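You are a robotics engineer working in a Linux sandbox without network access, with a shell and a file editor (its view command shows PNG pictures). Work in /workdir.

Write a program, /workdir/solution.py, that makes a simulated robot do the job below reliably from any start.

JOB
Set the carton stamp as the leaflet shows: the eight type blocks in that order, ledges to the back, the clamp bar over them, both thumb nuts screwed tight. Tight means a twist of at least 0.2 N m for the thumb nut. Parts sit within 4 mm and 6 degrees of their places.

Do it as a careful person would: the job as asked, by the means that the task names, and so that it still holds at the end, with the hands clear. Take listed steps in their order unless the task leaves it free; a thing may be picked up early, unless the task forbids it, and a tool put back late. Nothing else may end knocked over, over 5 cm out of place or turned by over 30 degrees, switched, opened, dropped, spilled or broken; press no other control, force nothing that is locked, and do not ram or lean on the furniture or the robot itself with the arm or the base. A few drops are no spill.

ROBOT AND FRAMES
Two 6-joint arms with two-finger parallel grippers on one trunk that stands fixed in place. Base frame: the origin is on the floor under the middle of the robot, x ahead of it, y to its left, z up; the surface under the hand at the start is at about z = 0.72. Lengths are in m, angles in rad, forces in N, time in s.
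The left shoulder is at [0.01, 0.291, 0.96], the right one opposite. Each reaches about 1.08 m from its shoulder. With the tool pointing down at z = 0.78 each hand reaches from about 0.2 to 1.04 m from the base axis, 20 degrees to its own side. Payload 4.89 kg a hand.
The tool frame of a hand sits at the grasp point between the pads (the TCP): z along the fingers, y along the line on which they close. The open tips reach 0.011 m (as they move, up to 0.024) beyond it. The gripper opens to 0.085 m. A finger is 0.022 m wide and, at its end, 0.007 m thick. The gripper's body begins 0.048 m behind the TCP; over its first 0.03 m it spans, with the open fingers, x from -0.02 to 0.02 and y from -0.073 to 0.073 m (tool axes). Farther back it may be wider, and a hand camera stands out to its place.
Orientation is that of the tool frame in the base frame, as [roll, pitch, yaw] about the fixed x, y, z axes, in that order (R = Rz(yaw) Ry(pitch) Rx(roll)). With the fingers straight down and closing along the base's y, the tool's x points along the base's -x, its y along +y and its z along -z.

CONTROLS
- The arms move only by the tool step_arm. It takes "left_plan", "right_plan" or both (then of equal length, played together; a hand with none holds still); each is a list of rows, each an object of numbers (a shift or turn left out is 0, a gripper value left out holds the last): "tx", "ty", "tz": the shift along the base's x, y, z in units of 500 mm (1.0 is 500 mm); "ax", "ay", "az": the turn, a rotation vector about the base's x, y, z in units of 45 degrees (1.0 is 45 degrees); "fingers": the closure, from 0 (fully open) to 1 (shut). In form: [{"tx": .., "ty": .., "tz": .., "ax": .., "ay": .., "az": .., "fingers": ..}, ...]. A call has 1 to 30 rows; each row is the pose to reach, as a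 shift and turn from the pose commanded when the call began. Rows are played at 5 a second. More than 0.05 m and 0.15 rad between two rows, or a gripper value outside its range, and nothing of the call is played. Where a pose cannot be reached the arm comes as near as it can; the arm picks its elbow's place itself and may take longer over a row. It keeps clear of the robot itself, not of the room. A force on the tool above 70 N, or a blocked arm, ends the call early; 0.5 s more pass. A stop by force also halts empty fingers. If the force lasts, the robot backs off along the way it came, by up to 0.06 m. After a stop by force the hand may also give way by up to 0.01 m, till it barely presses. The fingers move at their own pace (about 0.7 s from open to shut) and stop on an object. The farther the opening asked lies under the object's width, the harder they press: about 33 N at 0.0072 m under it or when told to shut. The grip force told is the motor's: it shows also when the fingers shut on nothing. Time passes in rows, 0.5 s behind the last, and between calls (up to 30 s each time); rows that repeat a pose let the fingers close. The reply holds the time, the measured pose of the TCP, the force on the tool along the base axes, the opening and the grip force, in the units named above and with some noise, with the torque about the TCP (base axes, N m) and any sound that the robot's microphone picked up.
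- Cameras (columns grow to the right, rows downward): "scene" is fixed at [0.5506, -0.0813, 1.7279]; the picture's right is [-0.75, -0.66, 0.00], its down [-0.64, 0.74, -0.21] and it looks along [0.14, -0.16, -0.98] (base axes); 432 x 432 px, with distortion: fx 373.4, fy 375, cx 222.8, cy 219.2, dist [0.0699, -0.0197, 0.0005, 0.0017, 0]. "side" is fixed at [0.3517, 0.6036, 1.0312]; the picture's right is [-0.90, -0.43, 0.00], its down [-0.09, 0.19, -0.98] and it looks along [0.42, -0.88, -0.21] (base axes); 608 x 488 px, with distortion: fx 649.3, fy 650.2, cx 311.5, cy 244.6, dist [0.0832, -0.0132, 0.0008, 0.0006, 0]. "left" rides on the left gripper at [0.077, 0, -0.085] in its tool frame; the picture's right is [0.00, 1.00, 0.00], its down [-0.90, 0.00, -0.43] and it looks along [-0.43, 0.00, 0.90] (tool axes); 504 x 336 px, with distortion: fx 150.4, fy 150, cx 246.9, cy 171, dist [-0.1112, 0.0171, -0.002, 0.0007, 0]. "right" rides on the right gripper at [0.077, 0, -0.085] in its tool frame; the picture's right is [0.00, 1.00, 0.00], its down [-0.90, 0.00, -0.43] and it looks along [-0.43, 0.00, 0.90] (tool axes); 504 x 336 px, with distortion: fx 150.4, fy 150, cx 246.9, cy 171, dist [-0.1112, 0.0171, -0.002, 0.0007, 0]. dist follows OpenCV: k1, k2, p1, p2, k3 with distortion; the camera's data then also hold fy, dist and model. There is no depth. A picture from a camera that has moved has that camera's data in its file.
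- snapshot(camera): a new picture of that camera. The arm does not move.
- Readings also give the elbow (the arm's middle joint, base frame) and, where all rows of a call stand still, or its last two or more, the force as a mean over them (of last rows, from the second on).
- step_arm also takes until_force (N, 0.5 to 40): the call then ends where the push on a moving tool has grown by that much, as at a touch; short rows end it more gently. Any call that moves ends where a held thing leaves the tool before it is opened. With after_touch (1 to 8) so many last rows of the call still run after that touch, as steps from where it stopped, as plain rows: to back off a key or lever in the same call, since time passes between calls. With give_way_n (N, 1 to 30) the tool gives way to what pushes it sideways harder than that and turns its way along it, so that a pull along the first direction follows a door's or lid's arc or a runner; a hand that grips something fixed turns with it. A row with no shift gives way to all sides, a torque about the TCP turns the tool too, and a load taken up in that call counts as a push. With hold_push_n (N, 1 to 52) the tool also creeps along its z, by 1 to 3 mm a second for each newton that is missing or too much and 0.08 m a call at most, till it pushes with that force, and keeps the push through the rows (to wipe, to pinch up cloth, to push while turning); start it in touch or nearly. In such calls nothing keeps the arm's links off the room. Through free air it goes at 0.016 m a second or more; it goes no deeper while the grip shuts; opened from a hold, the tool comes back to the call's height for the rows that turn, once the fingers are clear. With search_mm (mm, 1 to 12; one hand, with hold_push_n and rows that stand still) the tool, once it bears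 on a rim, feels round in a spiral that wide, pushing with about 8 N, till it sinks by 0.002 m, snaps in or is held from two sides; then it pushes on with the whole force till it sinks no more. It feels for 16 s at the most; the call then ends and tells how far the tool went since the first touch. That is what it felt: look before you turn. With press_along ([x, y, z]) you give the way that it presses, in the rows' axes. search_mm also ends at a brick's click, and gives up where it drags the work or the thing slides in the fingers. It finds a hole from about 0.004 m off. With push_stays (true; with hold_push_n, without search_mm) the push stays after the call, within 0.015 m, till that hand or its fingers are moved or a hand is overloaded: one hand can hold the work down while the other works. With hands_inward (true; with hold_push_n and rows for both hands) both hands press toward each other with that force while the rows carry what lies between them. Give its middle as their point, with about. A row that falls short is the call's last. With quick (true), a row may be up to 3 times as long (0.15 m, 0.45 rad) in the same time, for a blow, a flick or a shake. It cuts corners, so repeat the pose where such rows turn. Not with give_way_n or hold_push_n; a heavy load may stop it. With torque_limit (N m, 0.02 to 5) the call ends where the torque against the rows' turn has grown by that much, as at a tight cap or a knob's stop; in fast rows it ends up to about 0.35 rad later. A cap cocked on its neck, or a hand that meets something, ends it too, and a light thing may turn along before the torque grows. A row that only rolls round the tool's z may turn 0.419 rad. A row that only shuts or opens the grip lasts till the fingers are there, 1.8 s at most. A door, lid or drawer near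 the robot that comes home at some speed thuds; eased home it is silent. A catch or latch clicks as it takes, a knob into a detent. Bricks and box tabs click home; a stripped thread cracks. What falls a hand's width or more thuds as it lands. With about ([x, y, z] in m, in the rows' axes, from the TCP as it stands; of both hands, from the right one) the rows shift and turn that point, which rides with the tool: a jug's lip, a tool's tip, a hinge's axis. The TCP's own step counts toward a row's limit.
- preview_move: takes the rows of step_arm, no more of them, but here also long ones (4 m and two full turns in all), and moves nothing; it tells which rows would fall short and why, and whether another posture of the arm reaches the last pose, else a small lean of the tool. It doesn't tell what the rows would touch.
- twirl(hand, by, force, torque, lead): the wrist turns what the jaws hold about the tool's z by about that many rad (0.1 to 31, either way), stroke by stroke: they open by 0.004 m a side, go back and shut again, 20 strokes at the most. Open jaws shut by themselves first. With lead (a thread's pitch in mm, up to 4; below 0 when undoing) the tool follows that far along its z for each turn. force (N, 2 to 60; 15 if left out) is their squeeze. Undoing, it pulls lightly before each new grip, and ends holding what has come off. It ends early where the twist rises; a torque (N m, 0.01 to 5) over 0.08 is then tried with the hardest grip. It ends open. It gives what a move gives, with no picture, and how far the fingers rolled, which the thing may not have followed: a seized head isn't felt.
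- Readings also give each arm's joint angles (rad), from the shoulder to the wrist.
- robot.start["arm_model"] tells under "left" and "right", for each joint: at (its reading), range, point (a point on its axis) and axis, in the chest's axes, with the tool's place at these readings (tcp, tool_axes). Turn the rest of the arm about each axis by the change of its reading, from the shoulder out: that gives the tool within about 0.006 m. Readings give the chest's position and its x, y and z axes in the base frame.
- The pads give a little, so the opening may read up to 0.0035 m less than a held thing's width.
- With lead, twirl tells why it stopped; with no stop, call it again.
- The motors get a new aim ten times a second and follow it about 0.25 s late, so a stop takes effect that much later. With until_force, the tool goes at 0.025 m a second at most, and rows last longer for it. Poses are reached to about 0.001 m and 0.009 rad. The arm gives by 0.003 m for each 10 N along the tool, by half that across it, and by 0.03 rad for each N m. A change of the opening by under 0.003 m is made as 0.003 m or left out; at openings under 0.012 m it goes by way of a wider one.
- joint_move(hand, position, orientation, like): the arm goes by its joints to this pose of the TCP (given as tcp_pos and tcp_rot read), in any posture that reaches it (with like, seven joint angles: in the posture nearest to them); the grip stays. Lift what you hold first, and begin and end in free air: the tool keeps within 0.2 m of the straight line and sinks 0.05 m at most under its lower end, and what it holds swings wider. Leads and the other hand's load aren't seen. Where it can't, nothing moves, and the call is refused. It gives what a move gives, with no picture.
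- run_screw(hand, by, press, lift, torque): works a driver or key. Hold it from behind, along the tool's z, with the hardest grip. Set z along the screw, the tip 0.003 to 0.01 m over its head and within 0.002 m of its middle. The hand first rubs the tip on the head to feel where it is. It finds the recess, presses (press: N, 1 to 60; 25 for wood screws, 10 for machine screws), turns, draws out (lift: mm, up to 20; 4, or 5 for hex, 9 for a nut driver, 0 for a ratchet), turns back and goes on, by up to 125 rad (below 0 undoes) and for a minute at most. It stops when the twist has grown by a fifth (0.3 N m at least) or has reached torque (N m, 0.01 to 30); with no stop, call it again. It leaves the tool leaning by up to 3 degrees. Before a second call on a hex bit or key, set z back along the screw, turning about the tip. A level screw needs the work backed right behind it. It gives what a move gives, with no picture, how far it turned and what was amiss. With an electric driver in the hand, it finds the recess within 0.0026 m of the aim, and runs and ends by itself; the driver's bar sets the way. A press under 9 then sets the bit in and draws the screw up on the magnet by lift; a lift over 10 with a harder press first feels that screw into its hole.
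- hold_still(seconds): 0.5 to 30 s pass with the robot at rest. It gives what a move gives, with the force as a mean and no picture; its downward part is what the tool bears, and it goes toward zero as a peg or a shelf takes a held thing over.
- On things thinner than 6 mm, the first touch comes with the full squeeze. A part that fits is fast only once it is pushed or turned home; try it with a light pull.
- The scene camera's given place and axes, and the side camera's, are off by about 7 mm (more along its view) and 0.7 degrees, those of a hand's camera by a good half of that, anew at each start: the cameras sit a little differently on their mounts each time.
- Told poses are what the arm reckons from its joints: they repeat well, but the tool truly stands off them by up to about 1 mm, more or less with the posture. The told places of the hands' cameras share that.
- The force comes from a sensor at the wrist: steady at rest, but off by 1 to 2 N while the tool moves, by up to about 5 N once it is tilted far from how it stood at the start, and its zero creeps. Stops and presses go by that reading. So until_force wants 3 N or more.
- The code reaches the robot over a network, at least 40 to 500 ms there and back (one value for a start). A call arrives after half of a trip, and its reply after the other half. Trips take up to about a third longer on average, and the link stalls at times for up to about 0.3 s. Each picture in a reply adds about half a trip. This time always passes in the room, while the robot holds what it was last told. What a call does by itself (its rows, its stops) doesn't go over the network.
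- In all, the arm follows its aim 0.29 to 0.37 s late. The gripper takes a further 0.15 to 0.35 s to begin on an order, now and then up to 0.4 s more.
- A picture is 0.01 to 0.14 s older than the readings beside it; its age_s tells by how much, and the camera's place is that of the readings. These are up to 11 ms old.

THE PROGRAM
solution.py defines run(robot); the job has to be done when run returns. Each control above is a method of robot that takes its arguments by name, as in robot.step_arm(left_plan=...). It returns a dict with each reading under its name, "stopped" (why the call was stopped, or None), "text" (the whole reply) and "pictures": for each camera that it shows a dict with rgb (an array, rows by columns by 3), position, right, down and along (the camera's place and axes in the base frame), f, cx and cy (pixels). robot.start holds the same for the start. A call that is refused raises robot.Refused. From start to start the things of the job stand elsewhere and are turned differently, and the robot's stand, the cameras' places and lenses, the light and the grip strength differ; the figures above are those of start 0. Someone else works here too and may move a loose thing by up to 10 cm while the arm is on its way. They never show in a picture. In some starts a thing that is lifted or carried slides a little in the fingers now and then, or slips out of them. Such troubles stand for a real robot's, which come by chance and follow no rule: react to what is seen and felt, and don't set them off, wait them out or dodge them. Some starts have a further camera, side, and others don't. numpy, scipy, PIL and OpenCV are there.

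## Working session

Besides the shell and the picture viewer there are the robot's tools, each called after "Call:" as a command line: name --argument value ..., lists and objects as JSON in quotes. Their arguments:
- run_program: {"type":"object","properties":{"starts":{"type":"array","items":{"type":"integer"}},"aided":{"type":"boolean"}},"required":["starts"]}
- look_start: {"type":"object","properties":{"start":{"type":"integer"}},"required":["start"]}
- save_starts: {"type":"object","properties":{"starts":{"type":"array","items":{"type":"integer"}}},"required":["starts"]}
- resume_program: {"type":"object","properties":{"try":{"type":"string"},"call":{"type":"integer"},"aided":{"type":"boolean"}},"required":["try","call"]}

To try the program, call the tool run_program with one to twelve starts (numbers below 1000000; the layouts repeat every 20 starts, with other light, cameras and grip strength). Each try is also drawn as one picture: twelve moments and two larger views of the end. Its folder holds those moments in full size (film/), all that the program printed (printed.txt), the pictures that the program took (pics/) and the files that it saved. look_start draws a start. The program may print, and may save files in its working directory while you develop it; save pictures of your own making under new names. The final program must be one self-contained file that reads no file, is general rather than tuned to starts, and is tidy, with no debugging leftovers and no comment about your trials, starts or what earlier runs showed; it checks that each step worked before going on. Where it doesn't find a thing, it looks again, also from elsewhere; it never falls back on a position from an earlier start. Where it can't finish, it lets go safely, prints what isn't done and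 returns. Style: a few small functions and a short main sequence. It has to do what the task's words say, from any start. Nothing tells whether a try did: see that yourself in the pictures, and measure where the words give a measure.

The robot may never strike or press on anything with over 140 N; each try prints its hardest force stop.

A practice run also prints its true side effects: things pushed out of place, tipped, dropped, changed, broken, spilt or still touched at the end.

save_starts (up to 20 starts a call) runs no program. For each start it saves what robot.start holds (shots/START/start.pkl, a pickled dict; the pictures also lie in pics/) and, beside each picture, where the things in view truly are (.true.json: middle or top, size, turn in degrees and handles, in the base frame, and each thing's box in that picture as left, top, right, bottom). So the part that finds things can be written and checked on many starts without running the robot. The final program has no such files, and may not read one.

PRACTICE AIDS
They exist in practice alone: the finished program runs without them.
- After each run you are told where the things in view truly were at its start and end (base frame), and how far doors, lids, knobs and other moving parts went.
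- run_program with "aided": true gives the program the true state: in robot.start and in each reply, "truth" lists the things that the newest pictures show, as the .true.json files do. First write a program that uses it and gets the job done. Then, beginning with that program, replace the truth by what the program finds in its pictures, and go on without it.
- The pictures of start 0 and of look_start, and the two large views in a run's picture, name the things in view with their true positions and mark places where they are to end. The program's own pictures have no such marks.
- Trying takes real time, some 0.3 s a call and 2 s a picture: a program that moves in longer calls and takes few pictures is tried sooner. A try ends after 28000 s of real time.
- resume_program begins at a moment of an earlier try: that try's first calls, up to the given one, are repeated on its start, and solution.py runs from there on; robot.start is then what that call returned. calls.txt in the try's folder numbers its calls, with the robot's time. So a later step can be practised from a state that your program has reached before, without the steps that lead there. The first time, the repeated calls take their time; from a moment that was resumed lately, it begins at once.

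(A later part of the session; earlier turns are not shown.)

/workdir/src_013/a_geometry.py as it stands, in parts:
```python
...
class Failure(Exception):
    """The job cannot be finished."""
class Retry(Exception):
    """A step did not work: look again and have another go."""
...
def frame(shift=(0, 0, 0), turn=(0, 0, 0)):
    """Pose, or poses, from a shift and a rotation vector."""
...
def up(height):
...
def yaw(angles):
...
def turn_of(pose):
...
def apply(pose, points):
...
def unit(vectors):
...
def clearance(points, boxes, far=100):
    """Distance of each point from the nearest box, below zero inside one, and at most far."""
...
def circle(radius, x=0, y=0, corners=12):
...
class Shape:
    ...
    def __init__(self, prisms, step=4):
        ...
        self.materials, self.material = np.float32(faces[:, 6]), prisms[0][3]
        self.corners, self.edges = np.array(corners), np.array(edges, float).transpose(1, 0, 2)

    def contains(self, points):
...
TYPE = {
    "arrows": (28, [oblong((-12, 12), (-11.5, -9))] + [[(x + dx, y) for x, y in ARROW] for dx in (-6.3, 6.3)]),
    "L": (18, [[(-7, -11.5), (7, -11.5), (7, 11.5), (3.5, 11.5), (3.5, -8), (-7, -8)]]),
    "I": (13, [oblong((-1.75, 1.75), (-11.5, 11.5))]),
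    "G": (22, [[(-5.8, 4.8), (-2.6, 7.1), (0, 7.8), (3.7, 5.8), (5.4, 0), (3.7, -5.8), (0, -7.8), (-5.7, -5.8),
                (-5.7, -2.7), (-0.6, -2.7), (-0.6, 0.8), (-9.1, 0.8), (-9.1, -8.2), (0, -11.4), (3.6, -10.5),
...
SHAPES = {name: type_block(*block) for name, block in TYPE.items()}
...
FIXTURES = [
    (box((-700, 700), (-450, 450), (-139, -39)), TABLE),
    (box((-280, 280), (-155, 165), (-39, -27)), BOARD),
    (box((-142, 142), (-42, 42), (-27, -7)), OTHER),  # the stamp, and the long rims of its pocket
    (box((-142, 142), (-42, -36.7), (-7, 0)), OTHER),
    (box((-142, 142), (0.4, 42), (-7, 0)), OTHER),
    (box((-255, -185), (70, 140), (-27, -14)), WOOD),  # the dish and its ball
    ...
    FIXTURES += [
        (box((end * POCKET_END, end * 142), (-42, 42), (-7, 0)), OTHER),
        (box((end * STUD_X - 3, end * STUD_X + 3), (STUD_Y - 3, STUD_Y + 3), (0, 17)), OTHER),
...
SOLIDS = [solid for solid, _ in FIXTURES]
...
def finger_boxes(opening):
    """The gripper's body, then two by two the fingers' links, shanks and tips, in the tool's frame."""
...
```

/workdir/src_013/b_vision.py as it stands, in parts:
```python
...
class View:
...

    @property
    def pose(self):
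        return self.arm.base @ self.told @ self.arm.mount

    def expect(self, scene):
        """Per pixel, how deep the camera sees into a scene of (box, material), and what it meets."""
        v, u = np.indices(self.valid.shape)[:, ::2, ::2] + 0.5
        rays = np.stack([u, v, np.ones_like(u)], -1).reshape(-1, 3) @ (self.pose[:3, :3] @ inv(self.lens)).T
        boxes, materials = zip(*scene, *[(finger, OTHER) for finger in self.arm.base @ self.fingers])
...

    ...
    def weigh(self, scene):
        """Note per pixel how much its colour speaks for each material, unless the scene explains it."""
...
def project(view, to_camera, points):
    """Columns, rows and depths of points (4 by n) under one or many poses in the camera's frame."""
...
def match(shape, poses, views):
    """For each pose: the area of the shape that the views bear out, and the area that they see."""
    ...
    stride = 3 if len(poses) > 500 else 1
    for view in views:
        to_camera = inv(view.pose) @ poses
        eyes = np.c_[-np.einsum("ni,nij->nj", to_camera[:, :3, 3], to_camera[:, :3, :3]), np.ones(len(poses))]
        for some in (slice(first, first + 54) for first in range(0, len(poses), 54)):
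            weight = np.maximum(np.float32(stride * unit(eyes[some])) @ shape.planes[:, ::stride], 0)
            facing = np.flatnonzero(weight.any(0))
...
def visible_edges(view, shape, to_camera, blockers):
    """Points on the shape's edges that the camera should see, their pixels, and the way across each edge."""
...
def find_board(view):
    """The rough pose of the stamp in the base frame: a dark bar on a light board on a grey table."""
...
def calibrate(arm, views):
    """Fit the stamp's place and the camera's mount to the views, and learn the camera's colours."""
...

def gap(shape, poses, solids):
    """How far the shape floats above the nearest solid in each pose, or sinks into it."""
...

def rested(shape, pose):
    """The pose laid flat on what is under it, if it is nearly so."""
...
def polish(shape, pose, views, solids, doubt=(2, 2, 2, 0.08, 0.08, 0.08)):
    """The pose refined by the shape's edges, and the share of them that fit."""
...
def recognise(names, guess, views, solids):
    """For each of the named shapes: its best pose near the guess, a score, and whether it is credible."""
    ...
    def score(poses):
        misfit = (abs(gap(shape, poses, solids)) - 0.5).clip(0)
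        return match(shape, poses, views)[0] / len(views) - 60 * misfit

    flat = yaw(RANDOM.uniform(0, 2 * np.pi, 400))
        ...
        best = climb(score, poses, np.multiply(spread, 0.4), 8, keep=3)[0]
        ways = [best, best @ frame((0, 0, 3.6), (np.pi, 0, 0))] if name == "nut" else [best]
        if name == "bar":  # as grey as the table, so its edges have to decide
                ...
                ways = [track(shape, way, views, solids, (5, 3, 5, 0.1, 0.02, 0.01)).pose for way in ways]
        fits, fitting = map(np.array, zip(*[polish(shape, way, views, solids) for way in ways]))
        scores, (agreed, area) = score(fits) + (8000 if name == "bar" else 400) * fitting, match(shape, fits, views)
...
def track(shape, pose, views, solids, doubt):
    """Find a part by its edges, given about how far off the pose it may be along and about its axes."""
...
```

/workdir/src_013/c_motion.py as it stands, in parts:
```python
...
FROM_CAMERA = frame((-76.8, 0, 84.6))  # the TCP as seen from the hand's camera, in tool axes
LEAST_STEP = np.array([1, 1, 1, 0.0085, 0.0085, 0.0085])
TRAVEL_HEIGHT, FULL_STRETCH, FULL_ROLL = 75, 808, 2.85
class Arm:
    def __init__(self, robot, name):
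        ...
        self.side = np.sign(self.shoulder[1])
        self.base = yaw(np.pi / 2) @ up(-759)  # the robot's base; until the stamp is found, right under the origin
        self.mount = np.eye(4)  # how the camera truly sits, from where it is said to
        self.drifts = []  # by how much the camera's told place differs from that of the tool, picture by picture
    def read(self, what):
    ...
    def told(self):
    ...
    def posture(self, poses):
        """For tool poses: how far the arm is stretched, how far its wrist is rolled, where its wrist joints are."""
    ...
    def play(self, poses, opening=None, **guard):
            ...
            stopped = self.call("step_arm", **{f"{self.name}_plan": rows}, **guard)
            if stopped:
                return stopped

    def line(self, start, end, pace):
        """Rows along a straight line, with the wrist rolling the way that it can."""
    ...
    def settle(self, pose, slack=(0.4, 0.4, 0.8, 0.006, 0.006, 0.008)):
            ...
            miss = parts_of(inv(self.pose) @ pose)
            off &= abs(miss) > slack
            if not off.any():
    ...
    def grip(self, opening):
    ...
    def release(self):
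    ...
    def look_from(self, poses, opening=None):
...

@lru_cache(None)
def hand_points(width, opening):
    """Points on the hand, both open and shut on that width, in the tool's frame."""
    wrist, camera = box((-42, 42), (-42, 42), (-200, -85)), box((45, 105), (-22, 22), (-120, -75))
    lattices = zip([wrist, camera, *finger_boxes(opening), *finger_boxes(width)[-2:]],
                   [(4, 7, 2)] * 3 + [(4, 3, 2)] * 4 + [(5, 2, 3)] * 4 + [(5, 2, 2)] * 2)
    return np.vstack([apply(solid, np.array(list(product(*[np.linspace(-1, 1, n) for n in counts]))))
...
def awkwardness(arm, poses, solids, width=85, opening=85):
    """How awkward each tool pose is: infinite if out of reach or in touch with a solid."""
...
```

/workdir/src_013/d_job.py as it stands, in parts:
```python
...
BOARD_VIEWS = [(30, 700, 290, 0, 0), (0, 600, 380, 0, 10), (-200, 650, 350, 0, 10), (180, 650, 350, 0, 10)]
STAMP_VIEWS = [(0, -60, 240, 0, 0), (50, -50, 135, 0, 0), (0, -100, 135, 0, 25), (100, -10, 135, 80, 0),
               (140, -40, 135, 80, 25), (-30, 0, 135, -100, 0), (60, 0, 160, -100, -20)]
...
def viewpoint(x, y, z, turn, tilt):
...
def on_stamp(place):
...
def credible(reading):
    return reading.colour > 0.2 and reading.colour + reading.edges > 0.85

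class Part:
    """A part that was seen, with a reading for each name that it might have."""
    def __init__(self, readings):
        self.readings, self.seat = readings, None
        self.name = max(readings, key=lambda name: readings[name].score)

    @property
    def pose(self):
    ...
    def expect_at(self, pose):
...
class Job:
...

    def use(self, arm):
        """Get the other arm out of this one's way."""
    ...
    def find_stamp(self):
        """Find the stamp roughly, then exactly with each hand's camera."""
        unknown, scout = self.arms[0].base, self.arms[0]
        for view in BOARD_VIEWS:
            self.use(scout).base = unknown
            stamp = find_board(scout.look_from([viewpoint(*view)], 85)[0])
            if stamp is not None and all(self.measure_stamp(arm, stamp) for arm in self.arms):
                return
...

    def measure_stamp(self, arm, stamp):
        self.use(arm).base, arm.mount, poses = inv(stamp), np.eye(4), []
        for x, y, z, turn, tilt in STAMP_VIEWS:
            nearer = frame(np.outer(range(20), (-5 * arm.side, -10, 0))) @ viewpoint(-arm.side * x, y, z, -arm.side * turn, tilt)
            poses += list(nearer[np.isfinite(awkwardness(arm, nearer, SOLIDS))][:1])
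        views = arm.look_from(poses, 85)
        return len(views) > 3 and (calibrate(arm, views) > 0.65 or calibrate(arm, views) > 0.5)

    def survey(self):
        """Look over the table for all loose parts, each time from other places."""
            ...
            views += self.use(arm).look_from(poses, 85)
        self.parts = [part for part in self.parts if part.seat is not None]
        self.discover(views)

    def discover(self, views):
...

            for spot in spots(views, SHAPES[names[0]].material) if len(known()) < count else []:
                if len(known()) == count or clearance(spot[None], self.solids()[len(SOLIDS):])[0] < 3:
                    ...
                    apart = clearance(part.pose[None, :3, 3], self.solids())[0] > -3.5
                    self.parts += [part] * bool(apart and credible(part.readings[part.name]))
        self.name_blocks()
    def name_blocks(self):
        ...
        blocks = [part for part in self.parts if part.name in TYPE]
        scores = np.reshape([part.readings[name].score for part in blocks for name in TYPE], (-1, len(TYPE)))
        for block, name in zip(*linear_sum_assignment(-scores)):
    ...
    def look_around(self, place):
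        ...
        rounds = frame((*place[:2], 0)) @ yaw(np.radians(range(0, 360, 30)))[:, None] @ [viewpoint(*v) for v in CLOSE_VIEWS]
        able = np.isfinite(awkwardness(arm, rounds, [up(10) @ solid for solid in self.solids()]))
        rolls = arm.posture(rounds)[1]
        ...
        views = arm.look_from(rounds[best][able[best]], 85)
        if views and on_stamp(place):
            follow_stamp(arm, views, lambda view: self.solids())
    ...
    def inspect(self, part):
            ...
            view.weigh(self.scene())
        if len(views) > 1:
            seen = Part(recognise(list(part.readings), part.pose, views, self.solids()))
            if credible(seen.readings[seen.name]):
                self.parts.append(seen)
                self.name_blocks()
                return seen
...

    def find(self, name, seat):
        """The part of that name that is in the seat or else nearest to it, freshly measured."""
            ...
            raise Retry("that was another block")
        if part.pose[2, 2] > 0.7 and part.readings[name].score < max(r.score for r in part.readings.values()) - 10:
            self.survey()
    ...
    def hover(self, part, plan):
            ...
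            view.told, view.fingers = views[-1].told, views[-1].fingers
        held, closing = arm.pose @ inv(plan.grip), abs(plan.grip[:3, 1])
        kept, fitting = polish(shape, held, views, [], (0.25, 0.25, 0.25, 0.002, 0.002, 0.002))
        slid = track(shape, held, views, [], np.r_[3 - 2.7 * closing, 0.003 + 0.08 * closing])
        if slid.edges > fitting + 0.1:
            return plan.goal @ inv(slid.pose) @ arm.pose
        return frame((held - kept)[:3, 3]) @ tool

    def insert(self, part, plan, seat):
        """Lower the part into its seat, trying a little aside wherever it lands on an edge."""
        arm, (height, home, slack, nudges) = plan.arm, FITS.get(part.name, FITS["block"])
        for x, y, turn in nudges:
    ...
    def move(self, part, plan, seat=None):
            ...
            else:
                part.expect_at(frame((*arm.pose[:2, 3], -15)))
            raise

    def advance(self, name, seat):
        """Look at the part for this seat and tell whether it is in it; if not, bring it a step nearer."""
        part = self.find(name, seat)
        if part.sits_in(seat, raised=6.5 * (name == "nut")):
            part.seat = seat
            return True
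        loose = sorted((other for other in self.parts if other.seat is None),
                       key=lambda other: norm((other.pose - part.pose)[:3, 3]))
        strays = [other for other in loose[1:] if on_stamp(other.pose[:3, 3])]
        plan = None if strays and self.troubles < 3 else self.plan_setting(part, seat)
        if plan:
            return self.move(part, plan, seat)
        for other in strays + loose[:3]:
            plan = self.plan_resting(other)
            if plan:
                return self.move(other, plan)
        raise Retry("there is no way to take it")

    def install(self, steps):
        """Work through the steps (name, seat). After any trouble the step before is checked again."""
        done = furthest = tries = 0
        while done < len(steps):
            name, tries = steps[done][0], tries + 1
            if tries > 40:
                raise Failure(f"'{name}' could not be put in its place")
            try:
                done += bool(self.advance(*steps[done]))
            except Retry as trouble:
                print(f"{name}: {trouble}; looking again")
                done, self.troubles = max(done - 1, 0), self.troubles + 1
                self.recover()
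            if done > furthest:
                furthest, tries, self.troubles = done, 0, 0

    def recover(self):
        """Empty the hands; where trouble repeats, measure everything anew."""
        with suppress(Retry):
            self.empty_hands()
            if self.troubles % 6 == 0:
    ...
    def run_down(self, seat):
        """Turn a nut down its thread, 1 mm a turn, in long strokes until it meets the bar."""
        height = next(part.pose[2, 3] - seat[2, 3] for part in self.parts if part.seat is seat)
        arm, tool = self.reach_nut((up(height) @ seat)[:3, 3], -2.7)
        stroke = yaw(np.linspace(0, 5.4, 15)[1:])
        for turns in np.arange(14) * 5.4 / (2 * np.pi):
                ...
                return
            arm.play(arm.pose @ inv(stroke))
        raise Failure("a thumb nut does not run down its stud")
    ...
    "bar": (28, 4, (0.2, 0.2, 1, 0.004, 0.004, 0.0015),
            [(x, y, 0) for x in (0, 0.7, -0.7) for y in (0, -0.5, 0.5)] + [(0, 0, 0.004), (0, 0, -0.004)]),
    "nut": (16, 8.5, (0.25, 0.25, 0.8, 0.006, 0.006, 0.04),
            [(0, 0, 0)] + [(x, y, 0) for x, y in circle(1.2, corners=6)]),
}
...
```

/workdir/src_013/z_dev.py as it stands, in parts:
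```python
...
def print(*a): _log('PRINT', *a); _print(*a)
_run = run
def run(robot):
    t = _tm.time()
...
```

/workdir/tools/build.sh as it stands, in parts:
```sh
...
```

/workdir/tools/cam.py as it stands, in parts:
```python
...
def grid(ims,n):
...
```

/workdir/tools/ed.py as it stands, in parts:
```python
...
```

```bash
cd /workdir && export OMP_NUM_THREADS=1 OPENBLAS_NUM_THREADS=1; grep -h TEXT runs/013_*/log.txt | cut -d' ' -f4- | sort | uniq -c | head; grep -h -A1 "torque grew" runs/013_*/log.txt | grep stroke | cut -c1-110; python - <<'E'
exec(open('/workdir/tools/off.py').read())
R=Run('013_start2'); print([t for t in R.P[-1]['truth'] if 'nut' in t['name']][:1])
R=Run('013_start14')
for e in (35,67,60):
    print(e,{k:(round(v[1]),round(v[2],2),round(v[3],2)) for k,v in R.E[e][5].items()})
E
cat >> tools/off.py <<'E'
def draw(v,shape,pose,k=3,r=40,g=.7):
    tc=inv(v.pose)@pose; c=np.vstack(project(v,tc,np.array([[0,0,0,1.]]).T)[:2])[:,0]
    A=np.array([[k,0,-(c[0]-r)*k],[0,k,-(c[1]-r)*k]],float)
    im=cv2.warpAffine(255*(v.image/255)**g,A,(2*r*k,2*r*k),flags=cv2.INTER_CUBIC).clip(0,255).astype(np.uint8)
    if shape is not None:
        for q in visible_edges(v,shape,tc,inv(v.told@v.arm.mount)@v.fingers)[1]: cv2.circle(im,tuple(((q-c+r)*k).round().astype(int).tolist()),0 if k<4 else 1,(0,255,255),-1)
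    return im
E
python - <<'E'
exec(open('/workdir/tools/off.py').read())
R=Run('013_start14'); save('a',grid(R.show(35,4,38)+R.show(70,4,38)[:1]+R.show(67,4,38)+R.show(60,4,38)[:1],4))
E
```

```text
      1 TEXT left hand out of reach, approached as far as the arm can: row 15 (row 15: joint 3 at its end (1 is at the shoulder); short by 0.008 m and 0.0 rad)
      1 TEXT left hand out of reach, approached as far as the arm can: row 15 (row 15: joint 3 at its end (1 is at the shoulder); short by 0.009 m and 0.0 rad)
      1 TEXT left hand out of reach, approached as far as the arm can: row 8 (row 8: joint 3 at its end (1 is at the shoulder); short by 0.031 m and 0.0 rad)
c945 p339 t1784 stroke [124.4 13.9 33.4|t179.9 y60.5] w25.2 [ 0.3 -1.7 -0.4] [ 0.18  0.1  -0.19]
c1004 p339 t1912 stroke [-124.0 14.1 31.9|t179.8 y30.6] w25.2 [ 0.3 -1.1 -1.5] [ 0.19  0.11 -0.09]
c620 p215 t1205 stroke [124.0 14.3 33.2|t179.6 y62.0] w25.2 [-1.5  0.1 -0.2] [-0.07 -0.2  -0.12]
c662 p215 t1308 stroke [-123.8 14.3 32.7|t179.7 y30.6] w25.2 [ 0.2 -0.4 -0.4] [ 0.05  0.02 -0.17]
c618 p209 t1248 stroke [124.2 13.8 34.3|t179.7 y56.0] w25.1 [-1.2 -1.1  1.6] [ 0.17  0.08 -0.16]
c662 p209 t1365 stroke [-124.5 14.6 32.0|t179.9 y42.6] w25.1 [-0.7 -0.3 -0.3] [ 0.09 -0.01 -0.07]
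c723 p247 t1655 stroke [123.8 13.8 32.9|t179.9 y63.6] w25.1 [ 0.2 -0.5  0.1] [ 0.12  0.01 -0.24]
c770 p247 t1779 stroke [-123.6 14.0 32.6|t179.7 y33.2] w25.7 [ 0.7 -1.   0.1] [0.11 0.06 0.04]
[{'name': 'thumb nut', 'centre': [0.84, 0.006, 0.771], 'size': [0.026, 0.026, 0.012], 'yaw': -15.0, 'tilt': 0, 'foot_top_z': [0.765, 0.777]}]
35 {'arrows': (608, np.float64(0.36), np.float64(0.56)), 'L': (609, np.float64(0.46), np.float64(0.6)), 'I': (717, np.float64(0.61), np.float64(0.73)), 'G': (572, np.float64(0.34), np.float64(0.58)), 'A': (581, np.float64(0.39), np.float64(0.56)), 'R': (613, np.float64(0.49), np.float64(0.6)), 'F': (621, np.float64(0.44), np.float64(0.67)), 'wine glass': (557, np.float64(0.28), np.float64(0.6))}
67 {'arrows': (291, np.float64(0.23), np.float64(0.38)), 'L': (342, np.float64(0.25), np.float64(0.45)), 'I': (463, np.float64(0.37), np.float64(0.65)), 'G': (294, np.float64(0.21), np.float64(0.45)), 'A': (272, np.float64(0.24), np.float64(0.43)), 'R': (339, np.float64(0.29), np.float64(0.44)), 'F': (307, np.float64(0.23), np.float64(0.43)), 'wine glass': (247, np.float64(0.2), np.float64(0.43))}
60 {'arrows': (610, np.float64(0.33), np.float64(0.57)), 'L': (686, np.float64(0.51), np.float64(0.67)), 'I': (702, np.float64(0.64), np.float64(0.64)), 'G': (690, np.float64(0.44), np.float64(0.63)), 'A': (629, np.float64(0.4), np.float64(0.54)), 'R': (850, np.float64(0.58), np.float64(0.71)), 'F': (874, np.float64(0.62), np.float64(0.76)), 'wine glass': (616, np.float64(0.37), np.float64(0.55))}
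```

View /workdir/view/a.png

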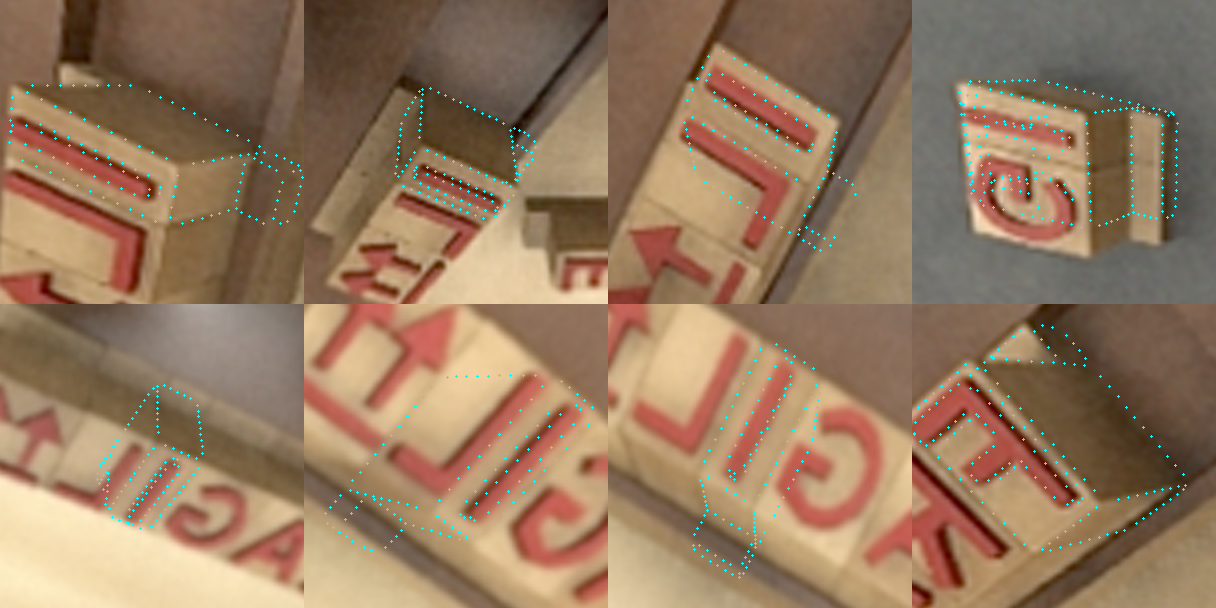

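```bash
cd /workdir && grep -B3 -A3 TEXT runs/013_*/log.txt | cut -c10-150; grep -h "plan\|rec bar\|PRINT" runs/013_start5/log.txt | cut -d' ' -f1,4- | grep -v "goal .[-0-9.]* -22.1" | cut -c1-130; sed -n '15,42p' runs/013_start1/log.txt | cut -d' ' -f1,4- | cut -c1-120
```

```text
start14/log.txt-c1152 p489 t2246 e112 rec nut [295.7 -34.7 -33.0|t0.0 y86.4] v6 q0.59 e0.82 
start14/log.txt-c1152 p489 t2246 survey ['I', 'bar', 'nut', 'nut']
start14/log.txt-c1152 p489 t2246 PRINT I: the block shows another sign; looking again
start14/log.txt:c1154 p489 t2267 TEXT left hand out of reach, approached as far as the arm can: row 15 (row 15: joint 3 at its end (1 is at t
start14/log.txt-c1162 p493 t2283 follow l -0.0 0.4 -0.11
start14/log.txt-c1162 p493 t2283 e113 rec L [-49.9 -22.2 6.5|t0.0 y-0.6] v4 q0.59 e0.72 I-132
start14/log.txt-c1170 p497 t2297 e114 rec arrows [6.4 -226.8 -25.5|t0.0 y-44.3] v4 q0.48 e0.53 I-44

start14/log.txt-c1615 p716 t3144 e148 rec nut [296.4 -34.6 -32.7|t11.9 y-0.4] v6 q0.59 e0.74 
start14/log.txt-c1615 p716 t3144 survey ['I', 'bar', 'nut', 'nut']
start14/log.txt-c1615 p716 t3144 PRINT I: the block shows another sign; looking again
start14/log.txt:c1616 p716 t3165 TEXT left hand out of reach, approached as far as the arm can: row 8 (row 8: joint 3 at its end (1 is at the
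start14/log.txt-c1631 p724 t3189 cal left 0.87 [825.2 -17.5 758.3|t0.1 y-90.2] [-0.26 -3.79 -1.32]
start14/log.txt-c1646 p731 t3223 cal right 0.85 [825.9 -18.5 759.9|t0.1 y-90.1] [-0.81 -1.83  1.65]
start14/log.txt-c1721 p768 t3349 e149 rec arrows [6.0 -227.1 -22.5|t6.7 y-43.7] v6 q0.54 e0.46 wine glass-81

start14/log.txt-c2230 p1019 t4370 e192 rec nut [296.0 -34.4 -33.0|t0.0 y-110.9] v6 q0.74 e0.86 
start14/log.txt-c2230 p1019 t4370 survey ['arrows', 'bar', 'nut', 'nut']
start14/log.txt-c2230 p1019 t4370 PRINT I: the block shows another sign; looking again
start14/log.txt:c2232 p1019 t4403 TEXT left hand out of reach, approached as far as the arm can: row 15 (row 15: joint 3 at its end (1 is at 
start14/log.txt-c2240 p1023 t4419 follow l -0.3 0.1 0.01
start14/log.txt-c2240 p1023 t4419 e193 rec L [-49.5 -22.2 6.5|t0.0 y-0.2] v4 q0.65 e0.69 R-136
start14/log.txt-c2316 p1060 t4557 e194 rec arrows [6.3 -227.1 -25.5|t0.0 y-44.4] v6 q0.53 e0.56 G-10
c75 e16 rec bar [0.0 109.6 -16.0|t0.0 y180.0] v6 q0.86 e0.87 
c118 plan L 24.7 right [117.0 -167.0 3.6|t175.1 y-110.9] w18/31 goal [0.0 -220.0 -23.0|t180.0 y180.0]
c141 plan L 5.7 right [-0.2 -247.7 -6.4|t135.0 y-90.8] w18/31 goal [0.0 -220.0 -25.5|t0.0 y-135.0]
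c226 plan G none
c226 plan G 4.6 left [-240.0 -112.4 8.2|t180.0 y-145.1] w28/41 goal [0.0 -220.0 -25.5|t0.0 y0.0]
c381 e52 rec bar [-0.5 109.9 -16.0|t0.0 y180.0] v6 q0.85 e0.87 
c423 plan F none
c423 plan F 4.8 left [-275.4 -45.4 8.2|t180.0 y-44.2] w28/41 goal [0.0 -220.0 -25.5|t0.0 y90.0]
c565 e78 rec bar [0.6 110.1 -16.0|t0.0 y-180.0] v2 q0.97 e0.80 
c565 plan bar 9.7 right [10.6 102.8 3.6|t160.0 y0.0] w12/25 goal [0.0 14.2 12.0|t0.0 y0.0]
c597 e82 rec bar [0.8 14.2 12.8|t2.5 y-179.9] v2 q0.93 e0.82 
c604 plan nut 9.7 left [-260.4 42.6 -0.6|t180.0 y-90.2] w25/38 goal [-124.0 14.2 12.0|t0.0 y-90.0]
c633 plan nut none
c633 plan nut 5.7 right [253.3 91.1 3.6|t165.0 y110.6] w25/38 goal [0.0 -220.0 -33.0|t0.0 y135.0]
c656 plan nut 7.6 right [-0.7 -220.2 -12.6|t180.0 y-74.8] w25/38 goal [124.0 14.2 12.0|t0.0 y-90.0]
c798 e96 rec bar [-0.4 14.3 11.0|t0.0 y0.1] v2 q0.93 e0.82 
c798 PRINT The stamp is set.
c89 e11 rec arrows [-90.6 -124.5 -13.5|t0.0 y148.0] v4 q0.63 e0.74 wine glass-256
c89 plan arrows 5.0 left [-90.6 -124.5 7.7|t180.0 y-32.0] w28/41 goal [-70.2 -22.1 6.5|t0.0 y0.0]
c91 e12 track arrows (0.1 -0.2 0.0|-0.1 -0.1 0.0) q0.73 e0.79 w41.0 
c93 feel [-90.3 -124.4 7.8|t180.0 y-31.7] free [ 1.5 -0.6  0.1] [0.09 0.23 0.01]
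c99 STOP step_arm stopped in row 4 (left hand): the held thing left the tool; the commanded pose is now the measured one
c99 PRINT arrows: the part slipped out of the fingers; looking again
c107 follow l 0.0 0.0 0.07
c107 e13 rec arrows [-71.2 -27.9 -11.0|t180.0 y178.8] v4 q0.53 e0.48 A-39
c107 plan arrows none
c107 plan arrows none
c107 plan arrows none
c107 plan F 4.4 left [-210.2 -44.0 8.7|t180.0 y145.8] w20/33 goal [-60.0 -220.0 -25.5|t0.0 y45.0]
c109 e14 track F (-0.5 -0.8 0.0|0.0 -0.0 -0.0) q-1.00 e0.13 w32.8 
c109 PRINT arrows: it has moved; looking again
c117 follow l 0.3 0.5 0.07
c117 e15 rec wine glass [-72.6 -27.0 -12.8|t179.6 y169.1] v4 q0.60 e0.46 arrows-48
c117 plan arrows none
c117 plan arrows none
c117 plan arrows none
c117 plan F 4.5 left [-211.4 -51.2 11.3|t165.0 y55.8] w28/41 goal [-60.0 -220.0 -25.5|t0.0 y45.0]
c120 e16 track F (-0.1 -1.5 0.0|-0.0 -0.0 -0.0) q-1.00 e0.10 w41.0 
c120 PRINT arrows: it has moved; looking again
c199 e17 rec arrows [-69.7 -22.0 6.5|t0.0 y0.1] v6 q0.67 e0.72 wine glass-243
c199 e18 rec F [-141.9 -97.3 -13.5|t0.0 y54.9] v6 q0.68 e0.73 R-139
c199 e19 rec A [223.4 -45.3 -13.5|t0.0 y19.9] v6 q0.82 e0.85 R-307
c199 e20 rec L [-271.8 13.7 -13.5|t0.0 y127.0] v6 q0.75 e0.76 F-219
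c199 e21 rec R [158.5 -90.3 -13.5|t0.0 y6.5] v6 q0.78 e0.83 F-202
c199 e22 rec I [243.6 -135.4 -13.5|t0.0 y19.9] v6 q0.82 e0.87 L-299
```

```bash
cd /workdir && export OMP_NUM_THREADS=1 OPENBLAS_NUM_THREADS=1; sed -n '1152,1157p;1615,1619p' runs/013_start14/calls.txt; python - <<'E'
exec(open('/workdir/tools/off.py').read())
R=Run('013_start14')
class Rb: start=pickle.load(open('/workdir/shots/14/start.pkl','rb'))
a=Arm(Rb,'left'); a.base=np.eye(4); print(a.shoulder,Rb.start['arm_model']['left']['range'])
for i in (487,488,489,490,714,715,716,717,1018,1019):
    p=R.P[i]; print(i,p['hand'],_p(p['tool']),np.array(a.posture(p['tool'])[:2]))
for i in (488,715):
    print(np.array([a.posture(T)[0] for T in a.line(R.P[i]['tool'],R.P[i+1]['tool'],35)]).round())
E
```

```text
1152 2246.6 s snapshot
1153 2263.4 s step_arm
1154 2267.2 s step_arm
1155 2273.7 s step_arm
1156 2273.8 s snapshot
1157 2276.7 s step_arm
1615 3144.4 s snapshot
1616 3164.6 s step_arm
1617 3164.8 s snapshot
1618 3167.2 s step_arm
1619 3167.3 s snapshot
[ 59.3 419.4 959.9] [[-2.96706, 2.96706], [-1.65806, 1.95477], [0.0, 0.0], [0.03491, 2.86234], [-1.15192, 4.76475], [-2.96706, 2.96706], [-3.05433, 3.05433]]
487 right [707.3 -191.5 824.4|t179.8 y179.5] [786.81  -0.6 ]
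488 right [707.1 -72.7 824.9|t179.7 y180.0] [711.19  -0.49]
489 left [799.5 -97.4 814.8|t179.9 y30.0] [798.89   2.16]
490 left [806.5 34.7 832.5|t165.0 y29.7] [776.62   2.38]
714 left [708.2 157.5 825.4|t179.9 y179.5] [596.12  -0.18]
715 left [707.6 37.4 824.5|t179.8 y179.5] [649.22  -0.35]
716 left [883.3 21.0 859.6|t179.8 y-179.1] [816.67  -0.32]
717 left [836.3 -9.7 915.1|t180.0 y179.4] [801.99  -0.34]
1018 right [707.2 -71.5 825.1|t179.9 y179.6] [709.93  -0.48]
1019 left [800.7 -96.4 814.0|t179.8 y29.7] [798.71   2.16]
[715. 719. 724. 728. 732. 736. 740. 744. 749. 753. 757. 761. 765. 769. 774. 778. 782. 786. 790. 795. 799.]
[677. 704. 732. 760. 788. 817.]
```

```bash
cd /workdir && python - <<'E'
exec(open('tools/ed.py').read())
# penetration
sub(A,'''        self.corners, self.edges =''','''        core = apply(np.array(self.boxes[:2]), np.array(list(product((-0.5, 0, 0.5), repeat=3))))
        self.core = core[self.contains(core)][::2]
        self.corners, self.edges =''')
sub(A,'(-42, -36.7), (-7, 0))','(-42, -36.7), (-27, 0))')
sub(A,'(0.4, 42), (-7, 0))','(0.4, 42), (-27, 0))')
sub(A,'(-42, 42), (-7, 0))','(-42, 42), (-27, 0))')
between(B,'def gap(','def rested(','''def misfit(shape, poses, solids):
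    """How far the shape is from resting on a solid in each pose: floating above all, or sunk into one."""
    room = clearance(apply(poses, np.vstack([shape.core, shape.corners])), solids)
    return (abs(room.min(1)) - 0.5).clip(0) - 0.5 * room[:, :len(shape.core)].clip(-2, 0).sum(1)


''')
sub(B,'''        misfit = (abs(gap(shape, poses, solids)) - 0.5).clip(0)
        return match(shape, poses, views)[0] / len(views) - 60 * misfit
''','''        return match(shape, poses, views)[0] / len(views) - 60 * misfit(shape, poses, solids)
''')
between(B,'        ways = [best, best @','        fits, fitting','''        ways = [guess, best] + [best @ frame((0, 0, 3.6), (np.pi, 0, 0))] * (name == "nut")
        if name == "bar":  # as grey as the table, so its edges have to decide
            ways += list(best @ frame(turn=np.outer((-0.4, -0.2, 0.2, 0.4), (1, 0, 0))))
            for _ in range(2):
                ways = [track(shape, way, views, solids, (5, 3, 5, 0.1, 0.02, 0.01)).pose for way in ways]
''')
sub(D,'return reading.colour > 0.2 and','return reading.score > 100 and reading.colour > 0.15 and')
# start frame
sub(C,'''        self.base = yaw(np.pi / 2) @ up(-759)  # the robot's base; until the stamp is found, right under the origin
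''','''        self.base = FIRST_BASE
''')
sub(C,'''LEAST_STEP =''','''FIRST_BASE = yaw(np.pi / 2) @ up(-759)  # until the stamp is found, the robot's base is right under the origin
LEAST_STEP =''')
sub(D,'''        unknown, scout = self.arms[0].base, self.arms[0]
        for view in BOARD_VIEWS:
            self.use(scout).base = unknown
            stamp = find_board(scout.look_from([viewpoint(*view)], 85)[0])
''','''        for view in BOARD_VIEWS:
            scout = self.use(self.arms[0])
            stamp = find_board(*scout.look_from([scout.base @ inv(FIRST_BASE) @ viewpoint(*view)], 85))
''')
sub(C,'''        if stopped:
            raise Retry(stopped)
''','''        if stopped or norm((end - self.pose)[:3, 3]) > 10:
            raise Retry(stopped or "the arm fell short")
''')
sub(C,'off &= abs(miss) > slack','off = abs(miss) > np.where(off, 1, 2) * slack')
sub(C,'*finger_boxes(width)[-2:]','*finger_boxes(width - 5)[-2:]')
sub(C,'[(5, 2, 2)] * 2','[(5, 2, 3)] * 2')
sub(C,'''@lru_cache(None)
def grips(''','''def within_reach(arm, poses, solids):
    """The poses, each drawn toward the shoulder as far as needed, and how far that is: infinite if in vain."""
    draws = np.r_[np.arange(0, 200, 15), np.inf]
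    way = unit((apply(arm.base, arm.shoulder) - poses[..., :3, 3]) * (1, 1, 0))
    drawn = frame(np.multiply.outer(draws.clip(0, 200), way)) @ poses
    able = np.isfinite(awkwardness(arm, drawn, solids))
    able[-1] = True
    first = able.argmax(0)
    return np.take_along_axis(drawn, first[None, ..., None, None], 0)[0], draws[first]


@lru_cache(None)
def grips(''')
between(D,'    def measure_stamp(','        return len(views) > 3','''    def measure_stamp(self, arm, stamp):
        self.use(arm).base, arm.mount = inv(stamp), np.eye(4)
        mirror = (-arm.side, 1, 1, -arm.side, 1)
        poses, drawn = within_reach(arm, np.array([viewpoint(*np.multiply(view, mirror)) for view in STAMP_VIEWS]), SOLIDS)
        views = arm.look_from(poses[np.isfinite(drawn)], 85)
''')
between(D,'        able = np.isfinite(awkwardness(arm, rounds','        if views and on_stamp','''        rounds, drawn = within_reach(arm, rounds, up(10) @ self.solids())
        rolls = arm.posture(rounds)[1]
        best = (drawn.clip(0, 150).sum(1) / 30 + abs(rolls - arm.posture(arm.pose)[1]).mean(1) + np.ptp(rolls, axis=1)).argmin()
        views = arm.look_from(rounds[best][drawn[best] < 130], 85)
''')
# survey re-checks seated parts
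sub(D,'''        self.parts = [part for part in self.parts if part.seat is not None]
''','''        for view in views:
            view.weigh(FIXTURES)
        self.parts = [part for part in self.parts
                      if part.seat is not None and match(SHAPES[part.name], part.pose[None], views)[0][0] > 0]
''')
E
grep -h " rec " runs/013_*/log.txt | python -c "
import sys,re
L=[(float(m[1])+float(m[2]),l.strip()) for l in sys.stdin for m in [re.search(r'q(\S+) e(\S+)',l)] if ' -22' not in l or ' 6.5|' in l]
for s,l in sorted(L)[:14]: print(' '.join(l.split()[3:]))"
```

```text
e13 rec I [115.9 -70.8 -9.9|t103.0 y124.9] v4 q-0.52 e0.27 L-66
e13 rec I [38.4 -50.2 -2.3|t168.2 y88.4] v6 q-0.25 e0.18 L-155
e14 rec I [102.2 -49.6 -9.6|t114.1 y-95.6] v6 q-0.16 e0.20 F-3
e9 rec I [-9.0 -50.0 -0.1|t159.3 y-102.7] v6 q-0.14 e0.24 L-105
e15 rec I [-59.9 -50.8 2.0|t143.8 y90.8] v6 q-0.05 e0.28 L-104
e8 rec I [-36.2 -50.6 3.0|t161.9 y93.8] v6 q-0.01 e0.26 F-156
e12 rec I [-103.8 -51.7 -3.7|t171.8 y92.3] v6 q-0.09 e0.42 F-159
e11 rec R [-193.7 -117.7 -0.2|t50.5 y73.7] v6 q0.05 e0.29 L-11
e10 rec I [-167.1 -119.8 -0.6|t100.5 y177.6] v6 q0.16 e0.32 wine glass-46
e71 rec L [-50.3 -21.9 6.5|t0.0 y0.7] v3 q0.39 e0.58 I-98
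e13 rec arrows [-71.2 -27.9 -11.0|t180.0 y178.8] v4 q0.53 e0.48 A-39
e52 rec F [49.2 -22.2 6.5|t0.0 y0.8] v4 q0.43 e0.58 R-62
e67 rec I [-34.3 -21.1 6.5|t0.0 y179.7] v3 q0.37 e0.65 L-121
e72 rec I [-33.6 -21.7 6.5|t0.0 y0.5] v3 q0.41 e0.62 R-64
```

```bash
cd /workdir && python - <<'E'
exec(open('tools/ed.py').read())
sub(D,'reading.edges > 0.85','reading.edges > 0.75')
between(D,'    def measure_stamp(','    def survey(','''    def measure_stamp(self, arm, stamp):
        self.use(arm).base, mount = inv(stamp), arm.mount
        mirror = (-arm.side, 1, 1, -arm.side, 1)
        poses, drawn = within_reach(arm, np.array([viewpoint(*np.multiply(view, mirror)) for view in STAMP_VIEWS]), SOLIDS)
        views = arm.look_from(poses[np.isfinite(drawn)], 85)
        if len(views) > 3 and (calibrate(arm, views) > 0.65 or calibrate(arm, views) > 0.5):
            return True
        arm.mount = mount
        return False

''')
sub(D,'''            seen = Part(recognise(list(part.readings), part.pose, views, self.solids()))
            if credible(seen.readings[seen.name]):
''','''            seen = Part(recognise(list(part.readings), part.pose, views, self.solids()))
            if credible(seen.readings[seen.name]):
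                seen.scores += 0.5 * part.scores
''')
sub(D,'''        self.readings, self.seat = readings, None
        self.name = max(readings, key=lambda name: readings[name].score)
''','''        self.readings, self.seat = readings, None
        self.scores = np.array([reading.score for reading in readings.values()])
        self.name = list(readings)[self.scores.argmax()]
''')
sub(D,'np.reshape([part.readings[name].score for part in blocks for name in TYPE], (-1, len(TYPE)))','np.reshape([part.scores for part in blocks], (-1, len(TYPE)))')
sub(D,'part.readings[name].score < max(r.score for r in part.readings.values()) - 10','part.scores[list(part.readings).index(name)] < part.scores.max() - 20')
between(D,'        held, closing =','    def insert(','''        held, closing = arm.pose @ inv(plan.grip), abs(plan.grip[:3, 1])
        kept, fitting = polish(shape, held, views, [], (0.25, 0.25, 0.25, 0.002, 0.002, 0.002))
        play = np.r_[0.3 + (1 - closing) * (0.4 + 2.3 * abs(held[2, :3])), 0.003 + 0.08 * closing]
        slid = track(shape, held, views, [], play)
        seen = slid.pose if slid.edges > fitting + 0.1 else kept
        if norm(turn_of(inv(held) @ seen)) * abs(shape.corners).max() < 1.6:
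            return frame((held - seen)[:3, 3]) @ tool
        return plan.goal @ inv(seen) @ arm.pose

''')
sub(D,'part.expect_at(frame((*arm.pose[:2, 3], -15)))','part.expect_at(frame((*arm.pose[:2, 3], 8 if on_stamp(arm.pose[:3, 3]) else -15)))')
between(D,'    def advance(','    def recover(','''    def advance(self, name, seat):
        """Look at the part for this seat and note if it is in it; if not, bring it a step nearer."""
        part = self.find(name, seat)
        if part.sits_in(seat, raised=6.5 * (name == "nut")):
            part.seat = seat
            return
        loose = sorted((other for other in self.parts if other.seat is None),
                       key=lambda other: norm((other.pose - part.pose)[:3, 3]))
        strays = [other for other in loose[1:] if on_stamp(other.pose[:3, 3])]
        plan = None if strays and self.troubles < 3 else self.plan_setting(part, seat)
        if plan:
            return self.move(part, plan, seat)
        for other in strays + loose[:3]:
            other = other if other is part or other not in self.parts else self.inspect(other)
            plan = self.plan_resting(other)
            if plan:
                return self.move(other, plan)
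        raise Retry("there is no way to take it")

    def install(self, steps):
        """Work through the steps (name, seat). After any trouble the step before is checked again."""
        done = furthest = tries = 0
        while done < len(steps):
            name, tries = steps[done][0], tries + 1
            if tries > 40:
                raise Failure(f"'{steps[furthest][0]}' could not be put in its place")
            try:
                self.advance(*steps[done])
                done += 1
            except Retry as trouble:
                print(f"{name}: {trouble}; looking again")
                done, self.troubles = max(done - 1, 0), self.troubles + 1
                self.recover()
            done = next((index for index, (_, seat) in enumerate(steps[:done]) if not self.part_in(seat)), done)
            if done > furthest:
                furthest, tries, self.troubles = done, 0, 0

''')
sub(D,'''    def use(self, arm):''','''    def part_in(self, seat):
        return next((part for part in self.parts if part.seat is seat), None)

    def use(self, arm):''')
sub(D,'height = next(part.pose[2, 3] - seat[2, 3] for part in self.parts if part.seat is seat)','height = (self.part_in(seat).pose - seat)[2, 3].clip(0, 6.2)')
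sub(D,'stroke = yaw(np.linspace(0, 5.4, 15)[1:])','stroke = yaw(np.linspace(0, 5.4, 29)[1:])')
sub(D,'arm.play(arm.pose @ inv(stroke))','arm.play(arm.pose @ inv(stroke[1::2]))')
sub(D,'for x in (0, 0.7, -0.7) for y in (0, -0.5, 0.5)] + [(0, 0, 0.004), (0, 0, -0.004)]','for y in (0, -0.5, 0.5) for x in (0, 0.7, -0.7, 1.4, -1.4)] + [(0, 0, 0.004), (0, 0, -0.004)]')
sub(D,'[(x, y, 0) for x, y in circle(1.2, corners=6)]','[(x, y, 0) for x, y in (*circle(0.7, corners=5), *circle(1.5, corners=8))]')
sub(Z,'''_run = run
''','''def _probe(o, job, seat):
    if not _ST.get('truth'): return
    arm, _ = job.reach_nut(seat[:3, 3], -1.5); t0 = arm.read('wrist_torque')[2]; out = []
    def note():
        arm.robot.snapshot(camera=arm.name); c = arm.told[:3, 3] / 1000
        out.append((round(arm.read('wrist_torque')[2] - t0, 2), min((t for t in _ST['truth'] if 'nut' in t['name']), key=lambda t: norm(t['centre'] - c), default={}).get('yaw')))
    note(); arm.grip(0); note()
    for _ in range(9):
        arm.play([arm.pose @ yaw(0.025)] * 2); note()
        if out[-1][0] > .27: break
    arm.release(); _log('probe', ' '.join('%.2f:%s' % o for o in out))
_wrap(Job, 'tighten', _probe)
_run = run
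''')
E
cat > tools/t12.py <<'E'
exec(open('/workdir/tools/off.py').read())
for a in sys.argv[1:]:
    n,es=a.split(':'); R=Run(n)
    for i in map(int,es.split(',')):
        E=R.E[i]; V=R.views(i); sol=SOLIDS+list(E[4][len(SOLIDS):]); t=time.time(); r=recognise(E[1],E[2],V,sol); k=sorted(r,key=lambda k:-r[k].score)
        print(n,i,k[0],_p(r[k[0]].pose),'s%.0f q%.2f e%.2f'%r[k[0]][1:],k[1:2],[round(r[j].score) for j in k[1:2]],terr(V[-1],k[0],r[k[0]].pose),round(time.time()-t,1))
E
export OMP_NUM_THREADS=1 OPENBLAS_NUM_THREADS=1; python tools/t12.py 013_start14:35,67,60,0,1,4,9,70 013_start1:13,15,97,101,102,77 013_start5:82
```

```text
013_start14 35 I [-34.0 -22.3 6.5|t0.0 y0.6] s757 q0.65 e0.79 ['F'] [529] [ 0.9 -0.3 -0.2] 2.4
013_start14 67 I [-33.8 -21.2 6.5|t0.0 y-0.8] s460 q0.40 e0.69 ['L'] [253] [ 1.3 -0.2 -0.2] 2.5
013_start14 60 F [49.0 -22.0 6.5|t0.0 y0.1] s874 q0.62 e0.77 ['R'] [851] [-1.1 -0.  -0.2] 3.4
013_start14 0 L [44.8 -184.5 -28.4|t90.3 y-11.9] s894 q0.82 e0.72 ['F'] [889] [ 0.7 -0.3  1.6] 4.2
013_start14 1 I [288.4 -109.5 -16.0|t31.4 y-112.6] s972 q0.86 e0.83 ['L'] [693] [ 0.1 -1.3  0.2] 4.6
013_start14 4 A [199.5 -194.1 -27.0|t90.0 y88.9] s1158 q0.80 e0.82 ['wine glass'] [1064] [-0.4 -0.4  0. ] 3.4
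013_start14 9 nut [-312.1 55.0 -33.0|t180.0 y-22.7] s700 q0.85 e0.74 [] [] [ 0.9 -1.   0. ] 1.1
013_start14 70 G [11.8 -232.4 -25.5|t0.0 y-46.4] s949 q0.63 e0.76 ['arrows'] [891] [-0.3  1.4 -0.2] 2.7
013_start1 13 G [-69.8 -17.5 6.5|t0.0 y161.1] s707 q0.54 e0.44 ['R'] [621] [148.9 158.7  31.8] 3.3
013_start1 15 arrows [-70.0 -21.3 6.5|t0.0 y-0.0] s1217 q0.71 e0.76 ['G'] [796] [-0.  -0.3 -0.2] 3.4
013_start1 97 nut [-123.8 13.7 18.2|t2.0 y-118.9] s679 q0.81 e0.86 [] [] [ 0.2 -0.3  0.2] 0.7
013_start1 101 nut [123.0 13.6 18.6|t3.0 y171.1] s632 q0.71 e0.86 [] [] [-1.  -0.4  0.6] 0.7
013_start1 102 nut [123.9 14.2 12.2|t1.1 y-93.0] s674 q0.80 e0.79 [] [] [-0.1  0.2  0.2] 0.8
013_start1 77 bar [0.1 14.3 11.0|t0.0 y-0.1] s16253 q0.96 e0.86 [] [] [-0.9 -0.7 -0.5] 13.3
013_start5 82 bar [0.8 14.2 12.8|t2.5 y-179.9] s13714 q0.93 e0.82 [] [] [-0.2 -0.7  1.3] 5.7
```

```bash
cd /workdir && python - <<'E'
exec(open('tools/ed.py').read())
between(D,'        if len(views) > 1:\n            seen = Part','    def find(','''        seen = part
        for _ in range(3 * (len(views) > 1)):
            seen = Part(recognise(list(part.readings), seen.pose, views, self.solids()))
            if credible(seen.reading) and seen.reading.edges > 0.54 - 0.04 * self.troubles:
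                seen.scores += 0.5 * part.scores
                self.parts.append(seen)
                self.name_blocks()
                return seen
        self.discover(views)
        raise Retry("it is not where it was")

''')
sub(D,'''    @property
    def pose(self):
        return self.readings[self.name].pose
''','''    @property
    def reading(self):
        return self.readings[self.name]

    @property
    def pose(self):
        return self.reading.pose
''')
sub(D,'credible(part.readings[part.name])','credible(part.reading)')
sub(D,'if len(known()) < count else []','if views and len(known()) < count else []')
E
sh tools/build.sh
```

```text
1312 solution.py
```

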